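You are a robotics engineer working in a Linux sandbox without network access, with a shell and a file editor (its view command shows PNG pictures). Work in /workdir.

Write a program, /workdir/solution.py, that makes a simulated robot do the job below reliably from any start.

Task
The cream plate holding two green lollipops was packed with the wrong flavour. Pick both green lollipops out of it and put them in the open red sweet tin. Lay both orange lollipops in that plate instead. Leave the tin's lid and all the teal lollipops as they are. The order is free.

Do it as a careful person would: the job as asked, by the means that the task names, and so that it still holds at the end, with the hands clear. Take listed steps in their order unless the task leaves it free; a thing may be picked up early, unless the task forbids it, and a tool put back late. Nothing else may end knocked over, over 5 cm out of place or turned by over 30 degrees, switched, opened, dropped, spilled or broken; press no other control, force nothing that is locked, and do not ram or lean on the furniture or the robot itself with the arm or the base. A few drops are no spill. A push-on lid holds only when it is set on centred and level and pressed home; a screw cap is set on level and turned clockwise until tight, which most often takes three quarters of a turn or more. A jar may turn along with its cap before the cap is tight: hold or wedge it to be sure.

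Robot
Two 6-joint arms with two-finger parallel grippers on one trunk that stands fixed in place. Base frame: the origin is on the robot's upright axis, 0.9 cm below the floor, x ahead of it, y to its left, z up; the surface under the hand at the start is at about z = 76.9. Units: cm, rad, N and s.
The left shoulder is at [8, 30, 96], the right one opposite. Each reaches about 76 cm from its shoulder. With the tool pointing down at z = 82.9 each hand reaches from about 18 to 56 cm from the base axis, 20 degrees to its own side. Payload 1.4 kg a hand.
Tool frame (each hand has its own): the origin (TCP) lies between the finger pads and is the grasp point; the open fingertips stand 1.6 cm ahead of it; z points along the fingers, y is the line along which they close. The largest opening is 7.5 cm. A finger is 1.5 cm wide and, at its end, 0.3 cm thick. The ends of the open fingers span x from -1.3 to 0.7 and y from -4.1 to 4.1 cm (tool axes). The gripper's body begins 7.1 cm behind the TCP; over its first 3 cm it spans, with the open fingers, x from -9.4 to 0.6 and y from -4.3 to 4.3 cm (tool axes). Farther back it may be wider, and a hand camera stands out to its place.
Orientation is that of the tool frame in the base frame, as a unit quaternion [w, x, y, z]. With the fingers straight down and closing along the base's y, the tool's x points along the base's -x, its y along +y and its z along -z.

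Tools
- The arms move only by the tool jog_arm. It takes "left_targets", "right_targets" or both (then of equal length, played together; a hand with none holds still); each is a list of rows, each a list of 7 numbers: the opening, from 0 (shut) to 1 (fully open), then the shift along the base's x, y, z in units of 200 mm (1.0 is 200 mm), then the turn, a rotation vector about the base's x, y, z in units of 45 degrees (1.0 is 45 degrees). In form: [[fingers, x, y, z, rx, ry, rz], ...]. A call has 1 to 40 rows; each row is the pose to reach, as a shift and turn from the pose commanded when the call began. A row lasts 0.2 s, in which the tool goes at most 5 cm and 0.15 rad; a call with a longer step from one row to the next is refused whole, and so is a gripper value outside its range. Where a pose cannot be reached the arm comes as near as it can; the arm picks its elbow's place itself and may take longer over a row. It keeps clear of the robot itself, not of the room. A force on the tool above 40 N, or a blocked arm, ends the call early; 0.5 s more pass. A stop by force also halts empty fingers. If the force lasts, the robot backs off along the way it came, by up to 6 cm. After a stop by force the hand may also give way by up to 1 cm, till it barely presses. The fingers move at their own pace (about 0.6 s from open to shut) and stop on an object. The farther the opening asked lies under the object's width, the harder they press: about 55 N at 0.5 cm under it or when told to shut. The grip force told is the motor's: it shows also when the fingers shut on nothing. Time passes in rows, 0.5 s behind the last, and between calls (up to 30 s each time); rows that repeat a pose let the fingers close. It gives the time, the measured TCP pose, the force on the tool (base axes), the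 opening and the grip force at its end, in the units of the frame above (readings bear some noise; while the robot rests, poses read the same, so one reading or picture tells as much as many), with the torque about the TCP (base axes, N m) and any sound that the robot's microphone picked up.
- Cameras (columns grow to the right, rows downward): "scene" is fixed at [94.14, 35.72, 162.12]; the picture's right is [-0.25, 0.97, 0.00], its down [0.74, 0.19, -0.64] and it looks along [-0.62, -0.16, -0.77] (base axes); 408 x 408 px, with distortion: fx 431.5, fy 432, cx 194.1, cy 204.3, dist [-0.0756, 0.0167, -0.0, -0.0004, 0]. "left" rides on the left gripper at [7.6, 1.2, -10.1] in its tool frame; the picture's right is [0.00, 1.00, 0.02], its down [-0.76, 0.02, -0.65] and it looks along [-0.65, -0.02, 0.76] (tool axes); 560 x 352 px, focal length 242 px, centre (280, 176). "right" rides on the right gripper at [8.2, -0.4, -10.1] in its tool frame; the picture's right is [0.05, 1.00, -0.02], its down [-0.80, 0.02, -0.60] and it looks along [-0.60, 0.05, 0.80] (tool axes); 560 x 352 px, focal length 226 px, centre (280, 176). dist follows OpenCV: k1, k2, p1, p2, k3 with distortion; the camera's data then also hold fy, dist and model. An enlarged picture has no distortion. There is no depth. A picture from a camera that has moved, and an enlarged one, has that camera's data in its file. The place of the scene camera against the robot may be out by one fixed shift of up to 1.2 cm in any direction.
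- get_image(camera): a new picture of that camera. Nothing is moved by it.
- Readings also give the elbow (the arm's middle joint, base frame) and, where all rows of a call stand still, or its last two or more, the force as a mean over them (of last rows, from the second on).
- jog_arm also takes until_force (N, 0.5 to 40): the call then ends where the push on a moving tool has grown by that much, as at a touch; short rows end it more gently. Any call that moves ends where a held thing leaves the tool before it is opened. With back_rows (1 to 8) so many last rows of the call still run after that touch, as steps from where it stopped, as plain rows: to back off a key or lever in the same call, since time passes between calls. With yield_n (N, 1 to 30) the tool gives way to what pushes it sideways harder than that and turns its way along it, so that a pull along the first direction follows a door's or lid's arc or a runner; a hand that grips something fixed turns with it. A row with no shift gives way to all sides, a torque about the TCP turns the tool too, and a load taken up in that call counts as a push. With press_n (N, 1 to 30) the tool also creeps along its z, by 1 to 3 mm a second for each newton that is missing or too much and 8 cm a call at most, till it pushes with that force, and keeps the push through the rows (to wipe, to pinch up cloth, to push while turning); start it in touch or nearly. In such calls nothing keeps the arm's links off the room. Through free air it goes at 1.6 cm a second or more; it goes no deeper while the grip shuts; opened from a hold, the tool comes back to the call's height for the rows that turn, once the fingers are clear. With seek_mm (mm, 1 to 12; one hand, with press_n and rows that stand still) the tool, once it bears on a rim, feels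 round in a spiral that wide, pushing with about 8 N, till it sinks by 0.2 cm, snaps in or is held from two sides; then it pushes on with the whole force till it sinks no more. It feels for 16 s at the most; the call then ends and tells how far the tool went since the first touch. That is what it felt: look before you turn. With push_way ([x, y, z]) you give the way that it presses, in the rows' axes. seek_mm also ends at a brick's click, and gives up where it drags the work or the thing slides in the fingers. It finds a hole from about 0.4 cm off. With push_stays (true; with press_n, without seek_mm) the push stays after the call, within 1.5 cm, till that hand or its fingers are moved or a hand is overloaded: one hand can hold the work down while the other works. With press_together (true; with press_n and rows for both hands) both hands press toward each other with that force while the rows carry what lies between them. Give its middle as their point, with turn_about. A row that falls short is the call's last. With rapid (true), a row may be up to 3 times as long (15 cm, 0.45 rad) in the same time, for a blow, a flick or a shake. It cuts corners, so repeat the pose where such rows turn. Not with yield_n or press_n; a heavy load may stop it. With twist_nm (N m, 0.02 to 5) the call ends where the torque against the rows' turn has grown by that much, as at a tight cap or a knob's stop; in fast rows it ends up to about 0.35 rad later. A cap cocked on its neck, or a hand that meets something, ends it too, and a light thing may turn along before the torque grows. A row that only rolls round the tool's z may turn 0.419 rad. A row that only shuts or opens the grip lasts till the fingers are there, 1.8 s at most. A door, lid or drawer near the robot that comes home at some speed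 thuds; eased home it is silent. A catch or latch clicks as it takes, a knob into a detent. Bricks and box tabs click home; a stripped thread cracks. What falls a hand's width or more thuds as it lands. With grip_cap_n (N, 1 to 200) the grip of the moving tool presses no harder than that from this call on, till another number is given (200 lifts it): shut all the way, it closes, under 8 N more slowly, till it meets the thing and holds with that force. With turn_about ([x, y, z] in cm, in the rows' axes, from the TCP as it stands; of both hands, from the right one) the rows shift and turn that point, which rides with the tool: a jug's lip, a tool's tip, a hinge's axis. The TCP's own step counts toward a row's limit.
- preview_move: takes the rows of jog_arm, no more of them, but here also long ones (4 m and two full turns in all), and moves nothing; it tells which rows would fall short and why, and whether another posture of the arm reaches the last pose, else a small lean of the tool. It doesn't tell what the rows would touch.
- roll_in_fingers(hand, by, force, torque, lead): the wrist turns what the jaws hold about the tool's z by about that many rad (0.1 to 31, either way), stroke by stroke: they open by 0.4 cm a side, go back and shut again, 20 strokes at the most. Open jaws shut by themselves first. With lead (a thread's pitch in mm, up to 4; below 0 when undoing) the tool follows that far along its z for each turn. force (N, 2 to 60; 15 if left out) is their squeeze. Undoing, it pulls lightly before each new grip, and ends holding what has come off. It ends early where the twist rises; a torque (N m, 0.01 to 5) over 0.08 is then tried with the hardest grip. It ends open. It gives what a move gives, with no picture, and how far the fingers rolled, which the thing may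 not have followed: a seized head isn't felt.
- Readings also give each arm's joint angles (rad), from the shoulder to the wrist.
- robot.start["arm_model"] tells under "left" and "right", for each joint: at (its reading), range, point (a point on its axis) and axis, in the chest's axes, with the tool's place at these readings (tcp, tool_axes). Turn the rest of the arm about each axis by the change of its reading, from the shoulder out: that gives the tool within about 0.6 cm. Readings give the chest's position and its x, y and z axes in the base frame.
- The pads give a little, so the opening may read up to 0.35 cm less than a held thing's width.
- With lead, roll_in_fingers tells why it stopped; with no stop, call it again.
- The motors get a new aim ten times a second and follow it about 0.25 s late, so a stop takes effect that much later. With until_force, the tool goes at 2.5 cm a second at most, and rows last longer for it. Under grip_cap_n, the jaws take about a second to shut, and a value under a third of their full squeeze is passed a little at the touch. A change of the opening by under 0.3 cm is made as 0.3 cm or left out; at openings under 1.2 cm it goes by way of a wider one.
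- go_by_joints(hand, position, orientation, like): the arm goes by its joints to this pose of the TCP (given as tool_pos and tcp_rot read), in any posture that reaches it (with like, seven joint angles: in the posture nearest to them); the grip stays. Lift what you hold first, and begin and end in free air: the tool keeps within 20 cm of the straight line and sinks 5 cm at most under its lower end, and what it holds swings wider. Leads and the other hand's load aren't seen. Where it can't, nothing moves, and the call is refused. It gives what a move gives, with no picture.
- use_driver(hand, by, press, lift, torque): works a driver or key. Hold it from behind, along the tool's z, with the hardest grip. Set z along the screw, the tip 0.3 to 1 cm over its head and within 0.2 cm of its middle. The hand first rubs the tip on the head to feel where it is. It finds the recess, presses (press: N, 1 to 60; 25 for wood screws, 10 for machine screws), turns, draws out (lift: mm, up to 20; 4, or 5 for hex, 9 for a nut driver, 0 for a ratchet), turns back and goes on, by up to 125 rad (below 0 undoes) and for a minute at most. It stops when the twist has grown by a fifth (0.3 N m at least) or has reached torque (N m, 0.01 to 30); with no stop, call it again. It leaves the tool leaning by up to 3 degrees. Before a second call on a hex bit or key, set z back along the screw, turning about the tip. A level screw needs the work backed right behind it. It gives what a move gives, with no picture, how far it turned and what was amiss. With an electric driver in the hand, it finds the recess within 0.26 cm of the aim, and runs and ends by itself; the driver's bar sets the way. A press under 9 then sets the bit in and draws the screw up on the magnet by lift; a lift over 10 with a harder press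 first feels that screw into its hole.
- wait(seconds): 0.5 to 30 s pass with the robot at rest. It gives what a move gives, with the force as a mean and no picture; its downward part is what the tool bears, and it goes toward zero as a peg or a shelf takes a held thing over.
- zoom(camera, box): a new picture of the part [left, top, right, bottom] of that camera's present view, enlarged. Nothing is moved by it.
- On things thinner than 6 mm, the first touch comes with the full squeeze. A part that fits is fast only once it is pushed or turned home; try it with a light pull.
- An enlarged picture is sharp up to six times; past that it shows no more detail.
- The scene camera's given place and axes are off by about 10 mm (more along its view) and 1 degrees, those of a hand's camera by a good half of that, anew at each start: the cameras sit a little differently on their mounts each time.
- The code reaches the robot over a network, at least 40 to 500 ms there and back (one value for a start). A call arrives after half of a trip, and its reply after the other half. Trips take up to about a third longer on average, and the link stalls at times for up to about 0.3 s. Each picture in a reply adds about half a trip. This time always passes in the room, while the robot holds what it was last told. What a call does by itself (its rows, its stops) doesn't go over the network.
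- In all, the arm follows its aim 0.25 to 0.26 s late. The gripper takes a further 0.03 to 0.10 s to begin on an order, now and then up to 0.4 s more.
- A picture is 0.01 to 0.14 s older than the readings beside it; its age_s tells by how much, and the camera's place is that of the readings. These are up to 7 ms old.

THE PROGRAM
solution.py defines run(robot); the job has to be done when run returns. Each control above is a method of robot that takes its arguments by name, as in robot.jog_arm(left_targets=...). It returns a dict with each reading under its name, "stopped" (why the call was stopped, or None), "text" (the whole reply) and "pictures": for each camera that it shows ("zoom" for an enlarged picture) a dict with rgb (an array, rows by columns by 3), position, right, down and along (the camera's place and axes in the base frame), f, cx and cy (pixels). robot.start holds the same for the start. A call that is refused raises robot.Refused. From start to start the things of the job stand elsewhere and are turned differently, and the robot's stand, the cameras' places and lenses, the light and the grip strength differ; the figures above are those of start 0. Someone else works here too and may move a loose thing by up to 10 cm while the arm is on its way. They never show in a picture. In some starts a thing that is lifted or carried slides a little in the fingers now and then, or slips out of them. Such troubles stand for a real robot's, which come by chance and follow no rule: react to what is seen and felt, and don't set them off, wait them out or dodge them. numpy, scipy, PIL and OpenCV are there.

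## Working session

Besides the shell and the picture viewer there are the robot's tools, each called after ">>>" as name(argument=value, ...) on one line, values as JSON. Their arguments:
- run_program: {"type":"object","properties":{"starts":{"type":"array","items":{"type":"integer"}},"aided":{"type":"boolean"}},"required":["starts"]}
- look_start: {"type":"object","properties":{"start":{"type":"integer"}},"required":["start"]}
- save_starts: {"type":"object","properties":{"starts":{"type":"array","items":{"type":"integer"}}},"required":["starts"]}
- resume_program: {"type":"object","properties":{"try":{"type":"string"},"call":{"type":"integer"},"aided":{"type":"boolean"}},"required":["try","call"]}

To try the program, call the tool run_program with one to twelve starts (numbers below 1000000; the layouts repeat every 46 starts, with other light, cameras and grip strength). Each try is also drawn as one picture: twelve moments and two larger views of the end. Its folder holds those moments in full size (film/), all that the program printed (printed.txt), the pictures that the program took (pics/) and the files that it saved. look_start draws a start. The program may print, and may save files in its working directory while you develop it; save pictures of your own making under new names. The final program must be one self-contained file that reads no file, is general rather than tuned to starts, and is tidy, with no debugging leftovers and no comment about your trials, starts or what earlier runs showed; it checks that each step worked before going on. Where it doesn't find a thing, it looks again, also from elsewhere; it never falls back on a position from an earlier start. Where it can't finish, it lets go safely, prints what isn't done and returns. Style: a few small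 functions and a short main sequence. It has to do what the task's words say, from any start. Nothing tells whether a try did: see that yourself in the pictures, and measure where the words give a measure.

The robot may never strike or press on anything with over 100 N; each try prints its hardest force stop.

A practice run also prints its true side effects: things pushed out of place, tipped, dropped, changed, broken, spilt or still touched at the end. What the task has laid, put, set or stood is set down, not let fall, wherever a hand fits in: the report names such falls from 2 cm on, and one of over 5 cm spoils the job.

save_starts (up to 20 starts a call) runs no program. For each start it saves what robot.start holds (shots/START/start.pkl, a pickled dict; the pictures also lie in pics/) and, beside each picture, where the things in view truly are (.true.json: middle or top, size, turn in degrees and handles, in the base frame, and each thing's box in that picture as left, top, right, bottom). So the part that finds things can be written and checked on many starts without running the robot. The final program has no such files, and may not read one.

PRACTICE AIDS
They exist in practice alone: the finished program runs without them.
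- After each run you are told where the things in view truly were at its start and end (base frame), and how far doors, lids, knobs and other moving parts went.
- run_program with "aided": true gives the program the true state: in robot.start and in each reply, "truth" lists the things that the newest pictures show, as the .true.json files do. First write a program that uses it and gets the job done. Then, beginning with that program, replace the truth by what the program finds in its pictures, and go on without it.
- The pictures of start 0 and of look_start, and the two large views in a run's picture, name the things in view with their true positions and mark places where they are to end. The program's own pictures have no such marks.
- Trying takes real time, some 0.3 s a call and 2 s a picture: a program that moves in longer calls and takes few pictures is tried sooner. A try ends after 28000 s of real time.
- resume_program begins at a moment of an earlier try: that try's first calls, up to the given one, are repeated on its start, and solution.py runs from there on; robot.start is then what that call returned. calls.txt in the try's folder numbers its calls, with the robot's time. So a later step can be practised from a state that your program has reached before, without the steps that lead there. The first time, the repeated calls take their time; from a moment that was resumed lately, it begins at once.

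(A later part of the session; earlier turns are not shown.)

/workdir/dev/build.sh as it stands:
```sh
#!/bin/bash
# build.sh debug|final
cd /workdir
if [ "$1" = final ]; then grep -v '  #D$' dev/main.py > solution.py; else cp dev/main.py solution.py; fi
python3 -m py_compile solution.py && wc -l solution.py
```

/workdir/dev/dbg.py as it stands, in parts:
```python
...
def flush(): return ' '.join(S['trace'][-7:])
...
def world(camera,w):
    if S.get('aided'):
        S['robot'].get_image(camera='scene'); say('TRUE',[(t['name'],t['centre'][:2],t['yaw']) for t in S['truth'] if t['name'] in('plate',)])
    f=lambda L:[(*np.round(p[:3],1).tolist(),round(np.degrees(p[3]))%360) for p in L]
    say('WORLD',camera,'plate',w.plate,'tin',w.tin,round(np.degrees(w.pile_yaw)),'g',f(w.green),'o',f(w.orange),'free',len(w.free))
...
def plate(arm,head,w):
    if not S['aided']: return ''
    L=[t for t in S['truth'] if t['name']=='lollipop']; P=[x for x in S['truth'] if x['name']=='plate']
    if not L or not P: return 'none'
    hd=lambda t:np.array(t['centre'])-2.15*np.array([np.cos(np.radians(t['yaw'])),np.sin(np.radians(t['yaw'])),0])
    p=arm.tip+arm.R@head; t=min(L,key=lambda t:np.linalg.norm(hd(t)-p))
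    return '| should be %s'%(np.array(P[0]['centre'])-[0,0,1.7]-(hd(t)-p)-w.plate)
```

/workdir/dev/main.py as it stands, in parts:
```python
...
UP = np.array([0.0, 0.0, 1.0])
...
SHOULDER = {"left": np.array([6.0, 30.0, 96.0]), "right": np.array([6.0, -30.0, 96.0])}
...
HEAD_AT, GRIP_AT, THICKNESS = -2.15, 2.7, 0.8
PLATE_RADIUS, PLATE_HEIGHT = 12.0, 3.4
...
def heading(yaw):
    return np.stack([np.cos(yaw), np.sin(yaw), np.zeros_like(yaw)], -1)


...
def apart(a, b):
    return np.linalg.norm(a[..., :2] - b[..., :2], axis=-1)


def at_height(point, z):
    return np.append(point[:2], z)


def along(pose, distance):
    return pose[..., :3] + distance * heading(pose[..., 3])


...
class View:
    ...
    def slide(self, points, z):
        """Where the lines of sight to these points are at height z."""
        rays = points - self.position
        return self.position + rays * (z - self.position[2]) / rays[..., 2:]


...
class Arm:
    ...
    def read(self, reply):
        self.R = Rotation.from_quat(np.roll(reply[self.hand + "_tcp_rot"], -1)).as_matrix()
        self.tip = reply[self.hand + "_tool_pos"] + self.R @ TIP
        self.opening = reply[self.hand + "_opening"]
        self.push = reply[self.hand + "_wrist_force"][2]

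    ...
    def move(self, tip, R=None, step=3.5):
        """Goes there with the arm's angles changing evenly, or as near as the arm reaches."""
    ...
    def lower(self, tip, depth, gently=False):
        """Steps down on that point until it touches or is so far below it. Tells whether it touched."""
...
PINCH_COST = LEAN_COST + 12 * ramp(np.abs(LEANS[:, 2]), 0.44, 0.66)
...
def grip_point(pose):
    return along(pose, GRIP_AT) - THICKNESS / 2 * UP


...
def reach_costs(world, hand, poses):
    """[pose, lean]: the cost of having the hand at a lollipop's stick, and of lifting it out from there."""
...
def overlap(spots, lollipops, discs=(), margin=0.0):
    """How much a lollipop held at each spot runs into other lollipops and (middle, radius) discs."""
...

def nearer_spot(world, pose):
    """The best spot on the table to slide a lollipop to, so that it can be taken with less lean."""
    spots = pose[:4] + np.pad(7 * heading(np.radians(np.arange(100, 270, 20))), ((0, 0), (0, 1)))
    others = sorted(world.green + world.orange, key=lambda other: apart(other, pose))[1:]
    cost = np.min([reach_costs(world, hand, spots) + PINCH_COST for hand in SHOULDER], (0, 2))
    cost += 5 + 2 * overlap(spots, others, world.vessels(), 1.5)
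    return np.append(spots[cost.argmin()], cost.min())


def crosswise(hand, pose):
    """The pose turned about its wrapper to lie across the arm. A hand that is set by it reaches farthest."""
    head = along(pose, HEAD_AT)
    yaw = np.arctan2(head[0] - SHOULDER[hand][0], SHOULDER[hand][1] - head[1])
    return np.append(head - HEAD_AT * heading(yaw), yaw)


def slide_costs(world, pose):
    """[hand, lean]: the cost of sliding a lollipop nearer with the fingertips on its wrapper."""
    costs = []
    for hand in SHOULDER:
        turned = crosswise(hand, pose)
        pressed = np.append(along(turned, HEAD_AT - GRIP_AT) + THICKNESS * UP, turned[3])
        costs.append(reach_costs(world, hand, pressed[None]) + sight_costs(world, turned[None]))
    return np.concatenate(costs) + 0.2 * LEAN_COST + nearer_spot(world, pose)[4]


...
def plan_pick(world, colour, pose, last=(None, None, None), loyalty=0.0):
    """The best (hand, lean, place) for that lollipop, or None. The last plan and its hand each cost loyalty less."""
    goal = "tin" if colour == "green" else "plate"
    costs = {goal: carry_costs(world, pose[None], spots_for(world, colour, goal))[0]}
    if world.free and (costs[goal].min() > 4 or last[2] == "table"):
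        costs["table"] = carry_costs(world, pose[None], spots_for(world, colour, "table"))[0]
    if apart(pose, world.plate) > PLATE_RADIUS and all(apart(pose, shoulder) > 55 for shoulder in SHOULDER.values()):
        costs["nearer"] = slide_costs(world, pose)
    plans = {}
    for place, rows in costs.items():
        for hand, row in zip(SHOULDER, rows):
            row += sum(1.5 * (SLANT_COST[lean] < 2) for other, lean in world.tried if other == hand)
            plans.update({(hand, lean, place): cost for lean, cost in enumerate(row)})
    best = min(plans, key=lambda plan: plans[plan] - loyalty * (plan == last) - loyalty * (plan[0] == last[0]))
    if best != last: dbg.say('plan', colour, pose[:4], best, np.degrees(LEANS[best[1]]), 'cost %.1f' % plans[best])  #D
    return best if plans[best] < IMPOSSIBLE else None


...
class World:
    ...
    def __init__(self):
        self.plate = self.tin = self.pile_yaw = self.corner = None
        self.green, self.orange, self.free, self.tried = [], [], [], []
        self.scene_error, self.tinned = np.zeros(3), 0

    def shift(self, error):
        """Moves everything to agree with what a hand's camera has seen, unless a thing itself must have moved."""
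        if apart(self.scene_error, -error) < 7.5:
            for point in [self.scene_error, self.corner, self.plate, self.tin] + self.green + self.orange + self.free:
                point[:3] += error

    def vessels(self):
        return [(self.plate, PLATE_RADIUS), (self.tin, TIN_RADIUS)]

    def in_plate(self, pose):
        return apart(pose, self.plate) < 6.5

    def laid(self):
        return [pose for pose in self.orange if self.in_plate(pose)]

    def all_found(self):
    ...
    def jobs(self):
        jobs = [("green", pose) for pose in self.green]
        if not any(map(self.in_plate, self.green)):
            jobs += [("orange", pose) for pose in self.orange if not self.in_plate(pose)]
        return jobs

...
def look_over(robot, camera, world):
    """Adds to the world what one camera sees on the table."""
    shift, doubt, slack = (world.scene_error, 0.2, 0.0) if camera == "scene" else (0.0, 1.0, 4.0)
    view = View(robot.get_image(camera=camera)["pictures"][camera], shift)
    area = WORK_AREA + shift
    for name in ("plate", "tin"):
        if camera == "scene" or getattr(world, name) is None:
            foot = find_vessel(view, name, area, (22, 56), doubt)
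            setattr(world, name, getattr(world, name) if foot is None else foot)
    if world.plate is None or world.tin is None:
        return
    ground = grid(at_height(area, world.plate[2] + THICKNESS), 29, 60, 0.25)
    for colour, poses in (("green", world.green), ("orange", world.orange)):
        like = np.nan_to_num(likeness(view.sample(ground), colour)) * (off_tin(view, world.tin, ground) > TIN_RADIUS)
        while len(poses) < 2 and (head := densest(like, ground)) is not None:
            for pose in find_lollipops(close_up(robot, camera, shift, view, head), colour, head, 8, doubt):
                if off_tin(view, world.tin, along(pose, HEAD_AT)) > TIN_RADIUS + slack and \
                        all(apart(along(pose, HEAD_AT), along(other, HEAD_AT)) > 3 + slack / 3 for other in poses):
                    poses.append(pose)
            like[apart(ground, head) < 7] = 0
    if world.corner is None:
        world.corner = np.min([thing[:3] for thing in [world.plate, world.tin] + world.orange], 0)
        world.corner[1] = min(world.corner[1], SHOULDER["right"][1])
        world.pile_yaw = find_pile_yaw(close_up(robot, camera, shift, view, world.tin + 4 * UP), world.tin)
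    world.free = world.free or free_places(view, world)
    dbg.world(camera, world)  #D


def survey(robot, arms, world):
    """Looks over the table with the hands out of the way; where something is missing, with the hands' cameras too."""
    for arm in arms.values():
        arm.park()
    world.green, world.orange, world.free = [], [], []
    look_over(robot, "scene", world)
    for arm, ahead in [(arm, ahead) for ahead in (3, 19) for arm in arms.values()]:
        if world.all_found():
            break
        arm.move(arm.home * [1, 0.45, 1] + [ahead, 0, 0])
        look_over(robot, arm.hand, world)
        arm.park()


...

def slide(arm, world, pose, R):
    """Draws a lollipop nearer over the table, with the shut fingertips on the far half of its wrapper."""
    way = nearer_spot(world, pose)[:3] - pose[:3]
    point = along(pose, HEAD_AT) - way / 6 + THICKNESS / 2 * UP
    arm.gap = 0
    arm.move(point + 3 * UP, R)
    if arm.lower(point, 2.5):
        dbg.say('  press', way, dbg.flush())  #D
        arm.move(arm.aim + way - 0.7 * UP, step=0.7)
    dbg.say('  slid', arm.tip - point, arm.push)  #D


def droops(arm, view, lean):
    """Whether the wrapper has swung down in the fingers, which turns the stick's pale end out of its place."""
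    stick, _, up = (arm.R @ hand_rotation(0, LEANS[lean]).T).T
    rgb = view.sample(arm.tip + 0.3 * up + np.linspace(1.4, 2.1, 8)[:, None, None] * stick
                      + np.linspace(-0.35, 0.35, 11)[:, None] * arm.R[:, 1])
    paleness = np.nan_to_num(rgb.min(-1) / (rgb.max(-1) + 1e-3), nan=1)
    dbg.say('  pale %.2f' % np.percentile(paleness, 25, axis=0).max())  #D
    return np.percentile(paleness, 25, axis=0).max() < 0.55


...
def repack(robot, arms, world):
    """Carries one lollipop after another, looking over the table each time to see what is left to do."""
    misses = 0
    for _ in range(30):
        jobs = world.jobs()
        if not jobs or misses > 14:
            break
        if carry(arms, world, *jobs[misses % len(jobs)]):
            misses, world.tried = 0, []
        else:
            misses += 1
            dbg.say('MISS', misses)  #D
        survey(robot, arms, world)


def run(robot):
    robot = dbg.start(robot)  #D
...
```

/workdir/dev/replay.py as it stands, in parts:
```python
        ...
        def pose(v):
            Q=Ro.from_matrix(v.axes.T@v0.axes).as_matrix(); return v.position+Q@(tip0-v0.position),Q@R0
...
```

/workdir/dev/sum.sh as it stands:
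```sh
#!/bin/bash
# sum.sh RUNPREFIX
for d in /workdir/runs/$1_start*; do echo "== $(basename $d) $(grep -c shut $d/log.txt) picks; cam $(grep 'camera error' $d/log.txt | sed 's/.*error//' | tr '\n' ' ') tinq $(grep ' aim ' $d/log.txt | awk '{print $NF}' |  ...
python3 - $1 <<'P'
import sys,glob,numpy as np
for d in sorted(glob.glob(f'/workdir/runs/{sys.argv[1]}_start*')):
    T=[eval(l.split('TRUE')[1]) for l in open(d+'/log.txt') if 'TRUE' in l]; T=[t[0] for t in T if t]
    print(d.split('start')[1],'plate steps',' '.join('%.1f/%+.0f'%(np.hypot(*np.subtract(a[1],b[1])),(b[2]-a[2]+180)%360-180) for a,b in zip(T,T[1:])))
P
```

View /workdir/dev/m.png

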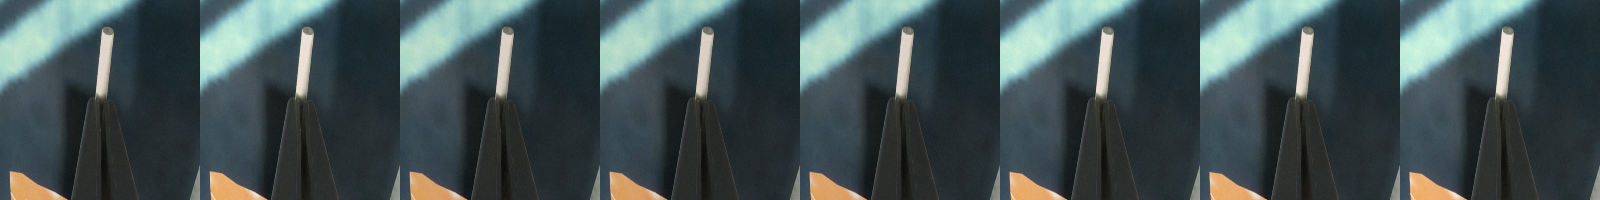

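```bash
cd /workdir && python3 - <<'E'
s=open('dev/main.py').read()
def rep(a,b):
    global s
    assert s.count(a)==1,(s.count(a),a)
    s=s.replace(a,b)
a=s.index('def nearer_spot('); b=s.index('def crosswise(')
s=s[:a]+'''def nearer_way(world, pose):
    """The best way to slide a lollipop so that it can be taken with less lean, and the cost from there on."""
    if apart(pose, world.plate) < PLATE_RADIUS:  # the plate comes along, and has to stay near its place
        way = at_height(world.plate_place - world.plate, 0) - (3, 0, 0)
        return way, 14 if 1.5 < np.linalg.norm(way) < 7 else 100
    ways = 6 * heading(np.radians(np.arange(100, 270, 20)))
    spots = pose[:4] + np.pad(ways, ((0, 0), (0, 1)))
    others = sorted(world.green + world.orange, key=lambda other: apart(other, pose))[1:]
    cost = np.min([reach_costs(world, hand, spots) + PINCH_COST for hand in SHOULDER], (0, 2))
    cost += 5 + 2 * overlap(spots, others, world.vessels(), 1.5)
    return ways[cost.argmin()], cost.min()


'''+s[b:]
rep('nearer_spot(world, pose)[4]','nearer_way(world, pose)[1]')
rep('''    if apart(pose, world.plate) > PLATE_RADIUS and all(apart(pose, shoulder) > 55''','''    if all(apart(pose, shoulder) > 55''')
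a=s.index('def slide(arm'); b=s.index('def droops(')
s=s[:a]+'''def slide(arm, world, pose, R):
    """Draws a lollipop nearer, with the shut fingertips on the far half of its wrapper."""
    way = nearer_way(world, pose)[0]
    onward = way / np.linalg.norm(way)
    point = along(pose, HEAD_AT) - 1.2 * onward + THICKNESS / 2 * UP
    arm.gap = 0
    arm.move(point + 3 * UP, R)
    if arm.lower(point, 2.5):
        dbg.say('  press', way, dbg.flush())  #D
        arm.move(arm.aim + 0.7 * (way - UP), step=0.7)
        for _ in range(8):
            if (point + way - arm.tip) @ onward > 0.4:
                arm.move(arm.aim + 0.7 * onward)
    dbg.say('  slid', arm.tip - point, arm.push)  #D


'''+s[b:]
rep('''        self.plate = self.tin = self.pile_yaw = self.corner = None
''','''        self.plate = self.plate_place = self.tin = self.pile_yaw = self.corner = self.fallen = None
''')
rep('''            for point in [self.scene_error, self.corner, self.plate, self.tin] + self.green + self.orange + self.free:
''','''            for point in [self.scene_error, self.corner, self.plate, self.plate_place, self.tin,
                          *self.green, *self.orange, *self.free]:
''')
rep('''        return [pose for pose in self.orange if self.in_plate(pose)]
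''','''        return [pose for pose in self.orange if self.in_plate(pose) and pose is not self.fallen]

    def note_fall(self, laid):
        """Marks an orange lollipop that has come into the plate besides those laid, to be laid afresh."""
        if len(self.laid()) > len(laid):
            self.fallen = max(self.laid(), key=lambda pose: sum(apart(grip_point(pose), grip_point(other))
                                                                for other in laid))
''')
rep('''        jobs = [("green", pose) for pose in self.green]
''','''        if self.fallen is not None:
            return [("orange", self.fallen)]
        jobs = [("green", pose) for pose in self.green]
''')
rep('''    if world.corner is None:
''','''    if world.corner is None:
        world.plate_place = world.plate.copy()
''')
rep('''    world.green, world.orange, world.free = [], [], []
''','''    world.green, world.orange, world.free, world.fallen = [], [], [], None
''')
rep('''        jobs = world.jobs()
''','''        jobs, laid = world.jobs(), world.laid()
''')
rep('''            dbg.say('MISS', misses)  #D
        survey(robot, arms, world)
''','''            dbg.say('MISS', misses)  #D
        survey(robot, arms, world)
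        if 0 < misses < 6:
            world.note_fall(laid)
''')
open('dev/main.py','w').write(s)
E
dev/build.sh debug
```

```text
980 solution.py
```

>>> run_program(starts=[37,83,129], aided=true)

```text
start 37: the program ran to its end; ended at 581 s after 461 calls; force stops 0; side effects: none; picture: runs/039_start37/film.png
truly, at the start (base frame, cm): lollipop middle [62.8, 0.0, 78.0], turned 8.0 degrees; tin top [64.1, 20.3, 77.3], turned -93.0 degrees; lollipop middle [64.5, -4.5, 77.9], turned 15.0 degrees; lollipop middle [55.5, -37.2, 77.3], turned -90.0 degrees; plate middle [62.4, -2.3, 78.6], turned -75.0 degrees; lollipop middle [66.2, -21.2, 77.3], turned -128.0 degrees; sweet tin middle [64.1, 20.3, 80.9], turned -93.0 degrees; lollipop middle [64.3, 21.6, 80.9], turned 137.0 degrees; lollipop middle [64.3, 18.9, 80.1], turned -138.0 degrees; lollipop gift pack middle [67.0, -63.9, 90.9], turned -13.0 degrees; lollipop gift pack middle [66.2, -64.1, 82.9], turned 152.0 degrees; lollipop gift pack middle [67.3, -63.1, 94.9], turned 160.0 degrees; lollipop gift pack middle [67.0, -64.2, 86.9], turned 172.0 degrees; lollipop gift pack middle [67.5, -62.6, 98.9], turned -8.0 degrees; lollipop gift pack middle [65.3, -64.9, 78.9], turned 162.0 degrees
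truly, at the end (base frame, cm): lollipop middle [61.7, 19.2, 80.3], turned 124.0 degrees; lollipop middle [61.2, 18.8, 80.9], turned 133.0 degrees; lollipop middle [59.2, -5.3, 78.0], turned -55.0 degrees; plate middle [61.9, -3.0, 78.6], turned -76.0 degrees; lollipop middle [63.2, -6.1, 78.1], turned -129.0 degrees; lollipop gift pack middle [35.3, -75.7, 90.9], turned -48.0 degrees; lollipop gift pack middle [35.6, -75.5, 86.9], turned 137.0 degrees
Done.
t 577.1

start 83: the program ran to its end; ended at 915 s after 579 calls; force stops 0; side effects: none; picture: runs/039_start83/film.png
truly, at the start (base frame, cm): lollipop middle [62.8, 0.0, 78.0], turned 8.0 degrees; tin top [64.1, 20.3, 77.3], turned -93.0 degrees; lollipop middle [64.5, -4.5, 77.9], turned 15.0 degrees; lollipop middle [55.5, -37.2, 77.3], turned -90.0 degrees; plate middle [62.4, -2.3, 78.6], turned -75.0 degrees; lollipop middle [66.2, -21.2, 77.3], turned -128.0 degrees; sweet tin middle [64.1, 20.3, 80.9], turned -93.0 degrees; lollipop middle [64.3, 21.6, 80.9], turned 137.0 degrees; lollipop middle [64.3, 18.9, 80.1], turned -138.0 degrees; lollipop middle [64.0, 21.1, 79.3], turned 157.0 degrees; lollipop middle [63.9, 19.5, 78.5], turned -158.0 degrees; lollipop middle [63.8, 20.4, 77.7], turned 177.0 degrees; lollipop gift pack middle [67.0, -63.9, 90.9], turned -13.0 degrees; lollipop gift pack middle [66.2, -64.1, 82.9], turned 152.0 degrees; lollipop gift pack middle [67.3, -63.1, 94.9], turned 160.0 degrees; lollipop gift pack middle [67.0, -64.2, 86.9], turned 172.0 degrees
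truly, at the end (base frame, cm): lollipop middle [63.6, 20.3, 81.7], turned 167.0 degrees; lollipop middle [63.9, 20.3, 82.5], turned 168.0 degrees; lollipop middle [55.8, -3.7, 78.0], turned -85.0 degrees; plate middle [59.1, -2.5, 78.6], turned -91.0 degrees; lollipop middle [61.0, -4.5, 77.8], turned -109.0 degrees; lollipop gift pack middle [35.3, -75.7, 90.9], turned -48.0 degrees; lollipop gift pack middle [35.6, -75.5, 86.9], turned 137.0 degrees
Done.
t 910.2

start 129: the program ran to its end; ended at 504 s after 453 calls; force stops 0; side effects: none; picture: runs/039_start129/film.png
truly, at the start (base frame, cm): lollipop middle [62.8, 0.0, 78.0], turned 8.0 degrees; tin top [64.1, 20.3, 77.3], turned -93.0 degrees; lollipop middle [64.5, -4.5, 77.9], turned 15.0 degrees; lollipop middle [55.5, -37.2, 77.3], turned -90.0 degrees; plate middle [62.4, -2.3, 78.6], turned -75.0 degrees; lollipop middle [66.2, -21.2, 77.3], turned -128.0 degrees; sweet tin middle [64.1, 20.3, 80.9], turned -93.0 degrees; lollipop middle [64.3, 21.6, 80.9], turned 137.0 degrees; lollipop middle [64.3, 18.9, 80.1], turned -138.0 degrees; lollipop middle [64.0, 21.1, 79.3], turned 157.0 degrees; lollipop middle [63.9, 19.5, 78.5], turned -158.0 degrees; lollipop gift pack middle [67.0, -63.9, 90.9], turned -13.0 degrees; lollipop gift pack middle [66.2, -64.1, 82.9], turned 152.0 degrees; lollipop gift pack middle [67.0, -64.2, 86.9], turned 172.0 degrees; lollipop gift pack middle [65.3, -64.9, 78.9], turned 162.0 degrees
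truly, at the end (base frame, cm): lollipop middle [63.9, 20.0, 81.7], turned 167.0 degrees; lollipop middle [63.8, 20.2, 82.5], turned 169.0 degrees; lollipop middle [58.5, -5.1, 77.8], turned -77.0 degrees; plate middle [60.7, -4.1, 78.6], turned -82.0 degrees; lollipop middle [62.9, -7.0, 78.2], turned -133.0 degrees; lollipop gift pack middle [35.3, -75.7, 90.9], turned -48.0 degrees; lollipop gift pack middle [35.6, -75.5, 86.9], turned 137.0 degrees
Done.
t 500.5
```

```bash
cd /workdir && dev/sum.sh 039; for s in 37 83 129; do echo == $s; grep -E "TRUE|plan g|slid|lifted|MISS" runs/039_start$s/log.txt | sed "s/| true.*//; s/TRUE \[('plate', //" | cut -c1-110 | awk '/plan/{p=$0;next} /lifted|slid/{print p " => " $0;next} {print}' | head -22; done
```

```text
== 039_start129 6 picks; cam  [-0.57  0.    0.56]  [-0.18  0.13 -0.24]  tinq 1.44 pale 0.97  [ 1.6  -0.75  5.1 ]  [ 1.7  -0.55  5.5 ] 
   63 MISS 1
  106 MISS 2
  211 MISS 1
== 039_start37 8 picks; cam  [0.04 1.46 0.07]  [-0.27 -0.13  0.98]  tinq 1.46 pale 0.96  [ 0.87 -1.27  4.7 ]  [ 1.39 -0.91  5.5 ] 
   73 MISS 1
  202 STOPPED ['stopped in row 3 (left hand): the held thing left the tool; the commanded pose is now the measured one']
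  202   lifted 0.0 | true-head [-0.08  0.57 -3.15] yaw 84.0 tilt 0
  202 MISS 1
  241 MISS 2
  514   lifted 0.0 | true-head [-0.33  0.5  -3.46] yaw -120.0 tilt 0
  514 MISS 1
== 039_start83 8 picks; cam  [-0.47  0.5  -0.1 ]  [ 0.25 -0.    0.8 ]  tinq 1.35 pale 0.94  [ 1.6  -0.55  5.2 ]  [ 2.   -0.55  5.9 ] 
   84 MISS 1
  132 MISS 2
  184 MISS 3
  249 MISS 4
  306 MISS 5
  351 MISS 6
  572   lifted 0.0 | true-head [-1.61 -5.96 -3.2 ] yaw -121.0 tilt 0
  572 MISS 1
  824   lifted 0.0 | true-head [-0.63  1.05 -4.19] yaw -118.0 tilt 0
  824 MISS 1
129 plate steps 0.9/-2 0.9/+1 0.6/-3 0.2/+0 0.0/+0 0.3/-1 0.0/+0 0.4/+0 0.3/-2
37 plate steps 1.3/+1 0.4/-2 0.0/+0 0.4/+1 0.0/+0 0.5/-1 0.0/+0 0.4/+0 0.0/+0 0.0/+0
83 plate steps 1.4/-4 0.4/-2 0.1/+0 2.3/-6 0.0/+0 0.0/+0 0.2/-2 0.5/+0 0.0/+0 0.0/+0 0.0/+0 0.3/-2 0.0/+0 0.1/+0
== 37
   39 [62.4, -2.3], -75.0)]
   39 plan green [64.73  0.36 76.96  0.14] ('left', 16, 'nearer') [  0.  10. -30.] cost 14.6 =>    73   slid [-2.68 -0.42 -0.07] 0.7
   73 MISS 1
   83 [61.1, -2.3], -74.0)]
   83 plan green [60.33  0.54 78.44  0.29] ('left', 56, 'table') [  0.  30. -20.] cost 9.8 =>   136   lifted 0.17 
  173 [61.4, -2.6], -76.0)]
  173 plan green [49.84 31.36 78.12  1.5 ] ('left', 149, 'tin') [180.  25.   0.] cost 3.0 =>   202   lifted 0.0 
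  202 MISS 1
  209 [61.4, -2.6], -76.0)]
  209 plan green [63.13 -4.46 77.67  0.44] ('right', 3, 'nearer') [  0.   0. -30.] cost 14.4 =>   241   slid [-1.54  0.89  0.08] 1.9
  241 MISS 2
  250 [61.8, -2.5], -75.0)]
  250 plan green [48.87 34.13 78.83  1.47] ('left', 138, 'tin') [180.  18.  20.] cost 4.0 =>   278   lifted 0.17 
  311 [61.8, -2.5], -75.0)]
  311 plan green [61.57 -3.75 77.21  0.5 ] ('left', 42, 'table') [  0.  25. -30.] cost 14.1 =>   343   lifted 0.14 
  374 [62.2, -2.8], -76.0)]
  374 plan green [51.13 32.17 78.07  1.43] ('left', 149, 'tin') [180.  25.   0.] cost 1.8 =>   400   lifted 0.17 
  430 [62.2, -2.8], -76.0)]
  374 plan green [51.13 32.17 78.07  1.43] ('left', 149, 'tin') [180.  25.   0.] cost 1.8 =>   456   lifted 0.17 
  489 [61.9, -3.0], -76.0)]
  374 plan green [51.13 32.17 78.07  1.43] ('left', 149, 'tin') [180.  25.   0.] cost 1.8 =>   514   lifted 0.0 
  514 MISS 1
== 83
   45 [62.4, -2.3], -75.0)]
   45 plan green [66.54 -5.79 77.1   0.25] ('right', 3, 'nearer') [  0.   0. -30.] cost 14.4 =>    84   slid [-2.83  0.42  0.08] 2.1
   84 MISS 1
   93 [61.1, -2.8], -79.0)]
   93 plan green [61.6  -4.1  78.81  0.18] ('right', 125, 'nearer') [180.  10.  20.] cost 14.3 =>   132   slid [-1.1   1.51 -0.22] 3.3
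  132 MISS 2
  143 [60.7, -3.0], -81.0)]
  143 plan green [62.47 -4.16 79.09  0.12] ('right', 29, 'nearer') [  0.  18. -30.] cost 14.6 =>   184   slid [-0.18  2.32  0.09] 3.9
  184 MISS 3
  194 [60.7, -2.9], -81.0)]
  212 plan green [60.35 -3.82 78.05  0.06] ('left', 113, 'nearer') [180.   0.  30.] cost 14.4 =>   249   slid [-1.14  0.69  0.09] 2.1
  249 MISS 4
  259 [58.7, -1.8], -87.0)]
  306 MISS 5
  315 [58.7, -1.8], -87.0)]
  351 MISS 6
  359 [58.7, -1.8], -87.0)]
  372 plan green [60.    2.87 79.47 -0.14] ('left', 56, 'table') [  0.  30. -20.] cost 14.4 =>   411   lifted 0.17 
  456 [58.9, -1.9], -89.0)]
  456 plan green [59.91  0.61 78.35  6.06] ('left', 70, 'table') [  0.  35. -10.] cost 14.3 =>   492   lifted 0.17 
  536 [59.2, -2.3], -89.0)]
  536 plan green [49.12 14.8  77.75  4.16] ('left', 149, 'tin') [180.  25.   0.] cost 2.7 =>   572   lifted 0.0 
== 129
   35 [62.4, -2.3], -75.0)]
   35 plan green [63.08 -4.26 77.13  0.27] ('right', 3, 'nearer') [  0.   0. -30.] cost 14.4 =>    63   slid [-2.97  0.32  0.05] 0.1
   63 MISS 1
   70 [61.5, -2.6], -77.0)]
   83 plan green [63.89 -4.18 78.77  0.18] ('right', 126, 'nearer') [180.  10.  30.] cost 14.5 =>   106   slid [-1.79  1.42 -0.01] 2.0
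  106 MISS 2
  116 [60.7, -2.9], -76.0)]
  127 plan green [60.13 -0.22 78.12  0.37] ('left', 56, 'table') [  0.  30. -20.] cost 9.6 =>   152   lifted 0.18 
  182 [61.1, -3.4], -79.0)]
  182 plan green [60.77 -4.72 78.09  0.45] ('right', 4, 'nearer') [  0.   0. -20.] cost 14.2 =>   211   slid [-0.88  2.36 -0.03] 4.0
  211 MISS 1
  218 [60.9, -3.4], -79.0)]
  218 plan green [52.04 37.89 78.63  1.48] ('left', 136, 'tin') [180.  18.   0.] cost 3.1 =>   248   lifted 0.18 
  279 [60.9, -3.4], -79.0)]
  291 plan green [60.17 -3.35 77.45  0.5 ] ('left', 29, 'table') [  0.  18. -30.] cost 12.9 =>   320   lifted 0.15 
  350 [61.1, -3.6], -80.0)]
  350 plan green [51.37 32.48 78.01  1.47] ('left', 149, 'tin') [180.  25.   0.] cost 1.7 =>   372   lifted 0.18 
  398 [61.1, -3.6], -80.0)]
  350 plan green [51.37 32.48 78.01  1.47] ('left', 149, 'tin') [180.  25.   0.] cost 1.7 =>   420   lifted 0.18 
  451 [60.8, -3.8], -80.0)]
  350 plan green [51.37 32.48 78.01  1.47] ('left', 149, 'tin') [180.  25.   0.] cost 1.7 =>   473   lifted 0.18 
  500 [60.7, -4.1], -82.0)]
```

```bash
cd /workdir && ls dev runs | tail -80 && cat dev/build.sh && sed -n 1,330p dev/main.py
```

```text
017_start81
018_start1
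018_start30
018_start70
018_start74
018_start77
018_start81
019_start77
020_start77
021_start101
021_start102
021_start108
021_start110
021_start114
021_start118
021_start120
021_start122
021_start124
021_start127
021_start95
021_start99
022_start118
023_start124
024_start70
025_start118
025_start124
025_start70
026_start124
027_start124
028_start102
028_start124
028_start139
028_start152
028_start158
028_start160
028_start164
028_start166
028_start168
028_start170
028_start171
028_start172
029_start102
029_start118
029_start124
029_start139
029_start168
029_start26
030_start10
030_start11
030_start164
030_start168
030_start170
030_start5
031_start12
031_start16
031_start164
031_start168
031_start18
031_start21
031_start23
031_start26
032_start168
033_start168
034_start36
034_start37
034_start38
034_start39
034_start40
034_start41
034_start42
034_start43
034_start44
034_start45
035_start37
035_start45
037_start45
038_start45
039_start129
039_start37
039_start83
#!/bin/bash
# build.sh debug|final
cd /workdir
if [ "$1" = final ]; then grep -v '  #D$' dev/main.py > solution.py; else cp dev/main.py solution.py; fi
python3 -m py_compile solution.py && wc -l solution.py
"""Moves the green lollipops from the plate into the tin and lays the orange ones in the plate.

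Lengths are in cm and angles in rad. A pose is (x, y, z, yaw, pitch, roll); a lollipop's yaw points
from its wrapper to the end of its stick. Lollipops are taken by the stick.
"""
import cv2
import numpy as np
from scipy.spatial.transform import Rotation
import sys; sys.path.insert(0, '/workdir/dev'); import dbg  #D

UP = np.array([0.0, 0.0, 1.0])
RNG = np.random.default_rng(0)

# The robot. Points on the hand are in the tool frame.
DOWN = np.diag([-1.0, 1.0, -1.0])
SHOULDER = {"left": np.array([6.0, 30.0, 96.0]), "right": np.array([6.0, -30.0, 96.0])}
HOME = {"left": np.array([24.0, 36.0, 100.0]), "right": np.array([24.0, -36.0, 100.0])}
UPPER_ARM, FOREARM, WRIST, STRETCHED, ROLL_LIMIT = 26.4, 25.2, 7.4, 51.0, 2.03
TIP = np.array([0.1, 0.0, 1.6])
TIP_TO_WRIST = np.array([-4.5, 0.0, -18.23])
TIP_TO_CAMERA = np.array([8.0, 0.0, -11.6])
GAZE = np.array([-0.42, 0.0, 0.91])
NARROW, AJAR, WIDE = 2.4, 3.6, 7.5
# Balls (x, y, z, radius) that cover the camera, the gripper's body and the fingers.
HULL = np.array([(8.3, 0, -10.2, 2.0), (4, 0, -11, 1.5)]
                + [(x, y, -7.1, 0.8) for x in (-9.4, -4.4, 0.6) for y in (-4.5, 0, 4.5)]
                + [(x * s, y * (0.8 + 2.8 * s), 1.6 - 8.7 * s, 0)
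                   for x in (-8, 0.7) for y in (-1, 1) for s in (0.3, 0.45, 0.6, 0.75)])

# The things. Places on a lollipop are counted from its middle toward the end of its stick.
HEAD_AT, GRIP_AT, THICKNESS = -2.15, 2.7, 0.8
PLATE_RADIUS, PLATE_HEIGHT = 12.0, 3.4
TIN_RADIUS, TIN_HEIGHT = 7.3, 8.0
PILE_HEIGHT, PILE_OFFSET = 4.4, 1.8
CARRY_HEIGHT = 16.0
# First and last hue in degrees, and the saturations between which a pixel comes to count.
COLOURS = {"orange": (15, 42, 0.4, 0.7), "green": (66, 118, 0.25, 0.55),
           "teal": (165, 215, 0.45, 0.7), "red": (-30, 17, 0.35, 0.6)}
WORK_AREA = np.array([53.0, -3.0, 76.0])


# ---------------------------------------------------------------- geometry

def turn(order, *angles):
    angles = np.stack(np.broadcast_arrays(*angles), -1).astype(float)
    return Rotation.from_euler(order, angles.reshape(-1, len(order))).as_matrix().reshape(angles.shape[:-1] + (3, 3))


def heading(yaw):
    return np.stack([np.cos(yaw), np.sin(yaw), np.zeros_like(yaw)], -1)


def wrap(angle):
    return (angle + np.pi) % (2 * np.pi) - np.pi


def ramp(x, low, high):
    return np.clip((x - low) / (high - low), 0, 1)


def apart(a, b):
    return np.linalg.norm(a[..., :2] - b[..., :2], axis=-1)


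def at_height(point, z):
    return np.append(point[:2], z)


def along(pose, distance):
    return pose[..., :3] + distance * heading(pose[..., 3])


def grid(middle, half_x, half_y, step):
    x, y = np.meshgrid(np.arange(-half_x, half_x + step / 2, step), np.arange(-half_y, half_y + step / 2, step))
    return middle[:3] + np.stack([x, y, 0 * x], -1)


def hand_rotation(yaw, lean):
    """The tool's axes over a stick of that yaw; a lean is (half turn, forward tilt, side tilt)."""
    lean = np.asarray(lean)
    return turn("ZXY", yaw + lean[..., 0], lean[..., 2], -lean[..., 1]) @ DOWN


def posture(hand, tip, R):
    """Swing, pitch, side and roll angle and the wrist's radius of an arm with its fingertips there."""
    wrist = tip + R @ TIP_TO_WRIST - SHOULDER[hand]
    swing = np.arctan2(wrist[..., 1], wrist[..., 0])
    M = turn("Z", -swing) @ R @ DOWN
    return np.stack([swing, np.arctan2(M[..., 0, 2], M[..., 2, 2]), np.arcsin(np.clip(-M[..., 1, 2], -1, 1)),
                     np.arctan2(M[..., 1, 0], M[..., 1, 1]), np.hypot(wrist[..., 0], wrist[..., 1])], -1)


def farthest(hand, z, R, pitch):
    """The largest radius of the wrist that the elbow and the wrist's pitch joint allow."""
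    height = z + (R @ TIP_TO_WRIST)[..., 2] - SHOULDER[hand][2] + WRIST * np.cos(pitch)
    straight = np.sqrt(np.maximum(STRETCHED ** 2 - height ** 2, 0))
    rise = np.minimum(0.15 - pitch, np.arcsin(np.clip(height / STRETCHED, -1, 1)))
    bent = np.sqrt(np.maximum(UPPER_ARM ** 2 - (height - FOREARM * np.sin(rise)) ** 2, 0)) + FOREARM * np.cos(rise)
    return 2.0 - WRIST * np.sin(pitch) + np.minimum(straight, bent)


def spare_reach(hand, tip, R):
    """How much farther out the wrist could go; far below zero where it can't roll so or meets the parked arm."""
    _, pitch, _, roll, radius = np.moveaxis(posture(hand, tip, R), -1, 0)
    clear = apart(tip + R @ TIP_TO_WRIST, HOME[hand] * (1, -1, 1)) > 23
    possible = clear & (np.abs(roll) < ROLL_LIMIT - 0.08) & (radius > 17)
    return np.where(possible, farthest(hand, tip[..., 2], R, pitch) - radius, -99.0)


# ---------------------------------------------------------------- seeing

class View:
    """A picture with its camera. What is hidden or out of the picture reads as NaN."""

    def __init__(self, picture, shift=0.0, hidden=None):
        self.rgb = picture["rgb"][..., :3].astype(np.float32) / 255
        if hidden is not None:
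            self.rgb[hidden] = np.nan
        self.position = np.array(picture["position"], float) + shift
        self.axes = np.array([picture["right"], picture["down"], picture["along"]], float)
        self.focal = np.array([picture["f"], picture.get("fy", picture["f"])])
        self.centre = np.array([picture["cx"], picture["cy"]]) - 0.5
        self.dist = picture.get("dist", np.zeros(5))

    def project(self, points):
        local = (points - self.position) @ self.axes.T
        xy = local[..., :2] / np.maximum(local[..., 2:], 1e-3)
        r2 = np.minimum((xy ** 2).sum(-1, keepdims=True), 1.5)
        return xy * (1 + self.dist[0] * r2 + self.dist[1] * r2 ** 2) * self.focal + self.centre

    def sample(self, points, image=None):
        pixels = np.clip(self.project(points), -9, 9999).astype(np.float32)
        return cv2.remap(self.rgb if image is None else image, pixels, None, cv2.INTER_LINEAR, borderValue=[np.nan] * 4)

    def pixels_per_cm(self, point):
        return self.focal[0] / np.linalg.norm(point[:3] - self.position)

    def blurred(self, point, size):
        return cv2.GaussianBlur(self.rgb, (0, 0), max(0.5, size * self.pixels_per_cm(point)))

    def slide(self, points, z):
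        """Where the lines of sight to these points are at height z."""
        rays = points - self.position
        return self.position + rays * (z - self.position[2]) / rays[..., 2:]


def likeness(rgb, colour):
    first, last, pale, full = COLOURS[colour]
    hue, saturation, value = cv2.split(cv2.cvtColor(np.nan_to_num(rgb), cv2.COLOR_RGB2HSV))
    saturation *= 1 + 0.3 * ramp(value, 0.9, 1)  # overexposure pales a colour
    inside = (last - first) / 2 - np.abs((hue - (first + last) / 2 + 180) % 360 - 180)
    like = ramp(inside, -5, 2) * ramp(saturation, pale, full) * ramp(value, 0.05, 0.12)
    return np.where(np.isnan(rgb[..., 0]), np.float32(np.nan), like)


def placed(poses, points):
    return poses[:, None, :3] + points @ turn("ZYX", *poses[:, 3:].T).transpose(0, 2, 1)


def fit(view, score, guess, spread, rounds=20, tries=200):
    """Cross-entropy search for the pose that scores best. Height is searched along the line of sight."""
    ray = guess[:3] - view.position
    axes = np.diag(np.array(spread, float))
    axes[2, :2] = spread[2] * ray[:2] / min(ray[2], -0.3 * np.linalg.norm(ray))
    mean, cov = np.zeros(6), np.eye(6)
    for _ in range(rounds):
        steps = RNG.multivariate_normal(mean, cov, tries)
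        scores = score(guess + steps @ axes) - 0.01 * (steps[:, [2, 4, 5]] ** 2).sum(1)
        best = steps[np.argsort(-scores)[:tries // 10]]
        cov = 0.5 * cov + 0.5 * (best - mean).T @ (best - mean) / len(best)
        mean = best.mean(0)
    pose = guess + mean @ axes
    return score(pose[None])[0], pose


def lollipop_probes():
    """Rows of eight points: inside and outside the wrapper, on and beside its print, on and beside the stick."""
    s = np.linspace(-1, 1, 8)

    def row(x, y):
        return np.stack(np.broadcast_arrays(x, y, 0 * s), -1)

    def outline(gap):
        return [row(HEAD_AT + side * (3.2 + gap), 2.2 * s) for side in (-1, 1)] + \
               [row(HEAD_AT + 2.7 * s, side * (2.72 + gap)) for side in (-1, 1)]

    def marks(lines, radius):
        return [row(x, width * s) for x, width in zip(lines, (2.3, 1.8, 1.6, 2.3))] + \
               [row(radius * np.cos(2.75 * s + a) - 1.7, radius * np.sin(2.75 * s + a)) for a in (0, 0.4)]

    points = np.concatenate(outline(-0.15) + outline(-0.9) + outline(0.15) + outline(0.7)
                            + marks((-4.75, -3.5, -0.4, 0.5), 0.72) + marks((-4.25, -2.85, -0.8, 0.05), 1.05)
                            + [row(3.2 + 1.8 * s, y) for y in (0, -0.33, 0.33)])
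    points[:, 2] = 0.4 * ramp(np.abs(points[:, 0] - HEAD_AT), 2.7, 1.2) * ramp(np.abs(points[:, 1]), 2.7, 1.2)
    return points


def lollipop_score(view, colour, near):
    rgb, probes = view.blurred(near, 0.09), lollipop_probes()
    maps = np.dstack([likeness(rgb, colour), np.log(rgb.min(2) + 0.08)])

    def score(poses):
        like, light = np.moveaxis(view.sample(placed(poses, probes), maps).reshape(len(poses), -1, 8, 2), -1, 0)
        wrapper = np.nan_to_num(like[:, :8] - like[:, 8:16], nan=0.2).mean((1, 2))
        marks = np.nan_to_num(np.tanh((light[:, 16:22] - light[:, 22:28]) / 0.3) * like[:, 22:28]).mean((1, 2))
        flanks = np.nan_to_num(np.tanh((light[:, 28:29] - light[:, 29:]) / 0.15)).mean(2)
        return wrapper + 0.6 * marks + 0.2 * np.maximum(flanks.min(1), -0.6 * flanks.max(1))
    return score


def densest(like, ground):
    """The middle of the strongest wrapper-sized patch in a map over a grid of 0.25 cm, or None."""
    density = cv2.GaussianBlur(like, (0, 0), 6)
    return ground[np.unravel_index(density.argmax(), density.shape)] if density.max() > 0.22 else None


def find_lollipops(view, colour, near, reach, doubt):
    """Poses of the lollipops of that colour round a place whose height is known to within doubt."""
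    ground = grid(near, reach, reach, 0.25)
    like = np.nan_to_num(likeness(view.sample(ground), colour))
    score, found = lollipop_score(view, colour, near), []
    for _ in range(4):
        head = densest(like, ground)
        if head is None:
            break
        spread = (1.2, 1.2, doubt, 0.4, 0.07, 0.07)
        quality, pose = max((fit(view, score, np.r_[head - HEAD_AT * heading(yaw), yaw, 0, 0], spread)
                             for yaw in np.arange(6) * np.pi / 3), key=lambda result: result[0])
        dbg.fit(view, colour, quality, pose)  #D
        if quality > 0.8 and all(apart(along(pose, HEAD_AT), along(other, HEAD_AT)) > 2 for other in found):
            found.append(pose)
        local = (view.slide(ground, pose[2]) - along(pose, HEAD_AT)) @ turn("Z", pose[3])
        like[(np.abs(local[..., :2]) < (3.8, 3.2)).all(-1) | (apart(ground, head) < 1.5)] = 0
    return found


ROUND = heading(np.linspace(0, 2 * np.pi, 40, endpoint=False))


def circle(view, foot, radius, z, gap):
    """Points of a level circle, set off to the outside by gap as the camera sees it."""
    points = radius * ROUND + z * UP
    outward = np.cross(points + foot[:3] - view.position, np.cross(UP, ROUND))
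    return points + gap * outward / np.linalg.norm(outward, axis=1, keepdims=True)


def contrast(a, b):
    return np.nan_to_num(np.tanh(np.abs(a - b).max(-1) / 0.4), nan=0.3).mean(1)


def tin_score(view, foot):
    """An edge all round the rim, and a red wall on the camera's side."""
    rgb = view.blurred(foot, 0.06)
    maps = np.dstack([likeness(rgb, "red"), np.log(rgb + 0.04)])
    facing = ROUND @ (view.position - foot[:3]) > TIN_RADIUS
    probes = np.concatenate([circle(view, foot, TIN_RADIUS, z, gap)
                             for z in (TIN_HEIGHT, 0) for gap in (-0.15, 0.15, -0.9, 0.9)])

    def score(poses):
        seen = view.sample(placed(poses, probes), maps).reshape(len(poses), -1, len(ROUND), 4)
        red = seen[..., 0][:, :, facing]
        wall = np.nan_to_num(red[:, [1, 3, 4, 6]] - red[:, [0, 2, 5, 7]], nan=0.1).sum((1, 2))
        return wall / (4 * max(facing.sum(), 8)) + contrast(seen[:, 0, :, 1:], seen[:, 1, :, 1:])
    return score


def plate_score(view, foot):
    """An edge all round the rim, and a dish that is lighter than what lies round it."""
    maps = np.log(view.blurred(foot, 0.08) + 0.04)
    probes = np.concatenate([circle(view, foot, PLATE_RADIUS, PLATE_HEIGHT, gap) for gap in (-0.2, 0.2, 0.8, 2)]
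                            + [7.5 * ROUND + 1.8 * UP])

    def score(poses):
        seen = view.sample(placed(poses, probes), maps).reshape(len(poses), -1, len(ROUND), 3)
        light = seen[..., :2].mean(-1)
        dish = np.nan_to_num(np.tanh((light[:, [0, 4, 4]] - light[:, 1:4]) / 0.4), nan=0.2).mean((1, 2))
        return dish + contrast(seen[:, 0], seen[:, 1])
    return score


def find_vessel(view, name, near, reach, doubt, least=0.85):
    """The point on the table under the plate's or the tin's middle, within reach (x, y) of a place, or None."""
    scorer, height = (plate_score, PLATE_HEIGHT) if name == "plate" else (tin_score, TIN_HEIGHT)
    seeds = np.pad(grid(near, *reach, 1.0).reshape(-1, 3), ((0, 0), (0, 3)))
    scores, results = scorer(view, near)(seeds), []
    spread = np.array([1, 1, doubt, 0, doubt / 30, doubt / 30])
    while len(results) < 4 and np.isfinite(scores).any():
        seed = seeds[scores.argmax()]
        scores[apart(seeds, seed) < 3] = -np.inf
        results.append(fit(view, scorer(view, seed), seed, spread, 14))
    pose = max(results, key=lambda result: result[0])[1]
    quality, pose = fit(view, scorer(view, pose), pose, spread / 2, 14)
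    dbg.fit(view, name, quality, pose)  #D
    return placed(pose[None], height * UP[None])[0, 0] - height * UP if quality > least else None


def off_tin(view, tin, points):
    """How far from the middle of the tin's opening the lines of sight to these points pass."""
    return apart(view.slide(points, tin[2] + TIN_HEIGHT), tin)


def find_pile_yaw(view, tin):
    """The way the sticks in the tin point: away from the side where the teal wrappers are heaped."""
    points = grid(tin + 4 * UP, 7, 7, 0.25)
    points = points[(off_tin(view, tin, points) < 7) & (apart(points, tin) < 7)]
    teal = np.nan_to_num(likeness(view.sample(points[None]), "teal"))[0]
    yaws = np.radians(np.arange(0, 360, 5))
    heaps = ramp(apart(points, tin - PILE_OFFSET * heading(yaws)[:, None]), 4.3, 3.3)
    heaps -= heaps.mean(1, keepdims=True)
    return yaws[np.argmax(heaps @ teal / (np.linalg.norm(heaps, axis=1) + 1e-6))]


def finger_mask(view, tip):
    """The dark shape that rises from the picture's lower edge to the fingertips."""
    grey = cv2.GaussianBlur(view.rgb.mean(2), (0, 0), 0.7)
    column, row = view.project(tip)
    rows, columns = np.indices(grey.shape)
    wedge = (rows > row - 50) & (np.abs(columns - column) < 130 + np.maximum(rows - row, 0))
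    dark = wedge & (grey < 0.55 * np.percentile(grey[wedge & (rows < row + 30)], 70))
    labels = cv2.connectedComponents(dark.astype(np.uint8))[1]
    return dark & np.isin(labels, labels[-1])


def camera_error(view, fingers, tip, R):
    """How far, in the tool frame, a hand's camera sits from its given place, judged by the open fingertips, or None."""
    rows, columns = np.nonzero(fingers)
    rays = []
    for side in (-1, 1):
        finger = np.abs(columns - view.project(tip)[0] - 65 * side) < 65
        if not finger.any():
```

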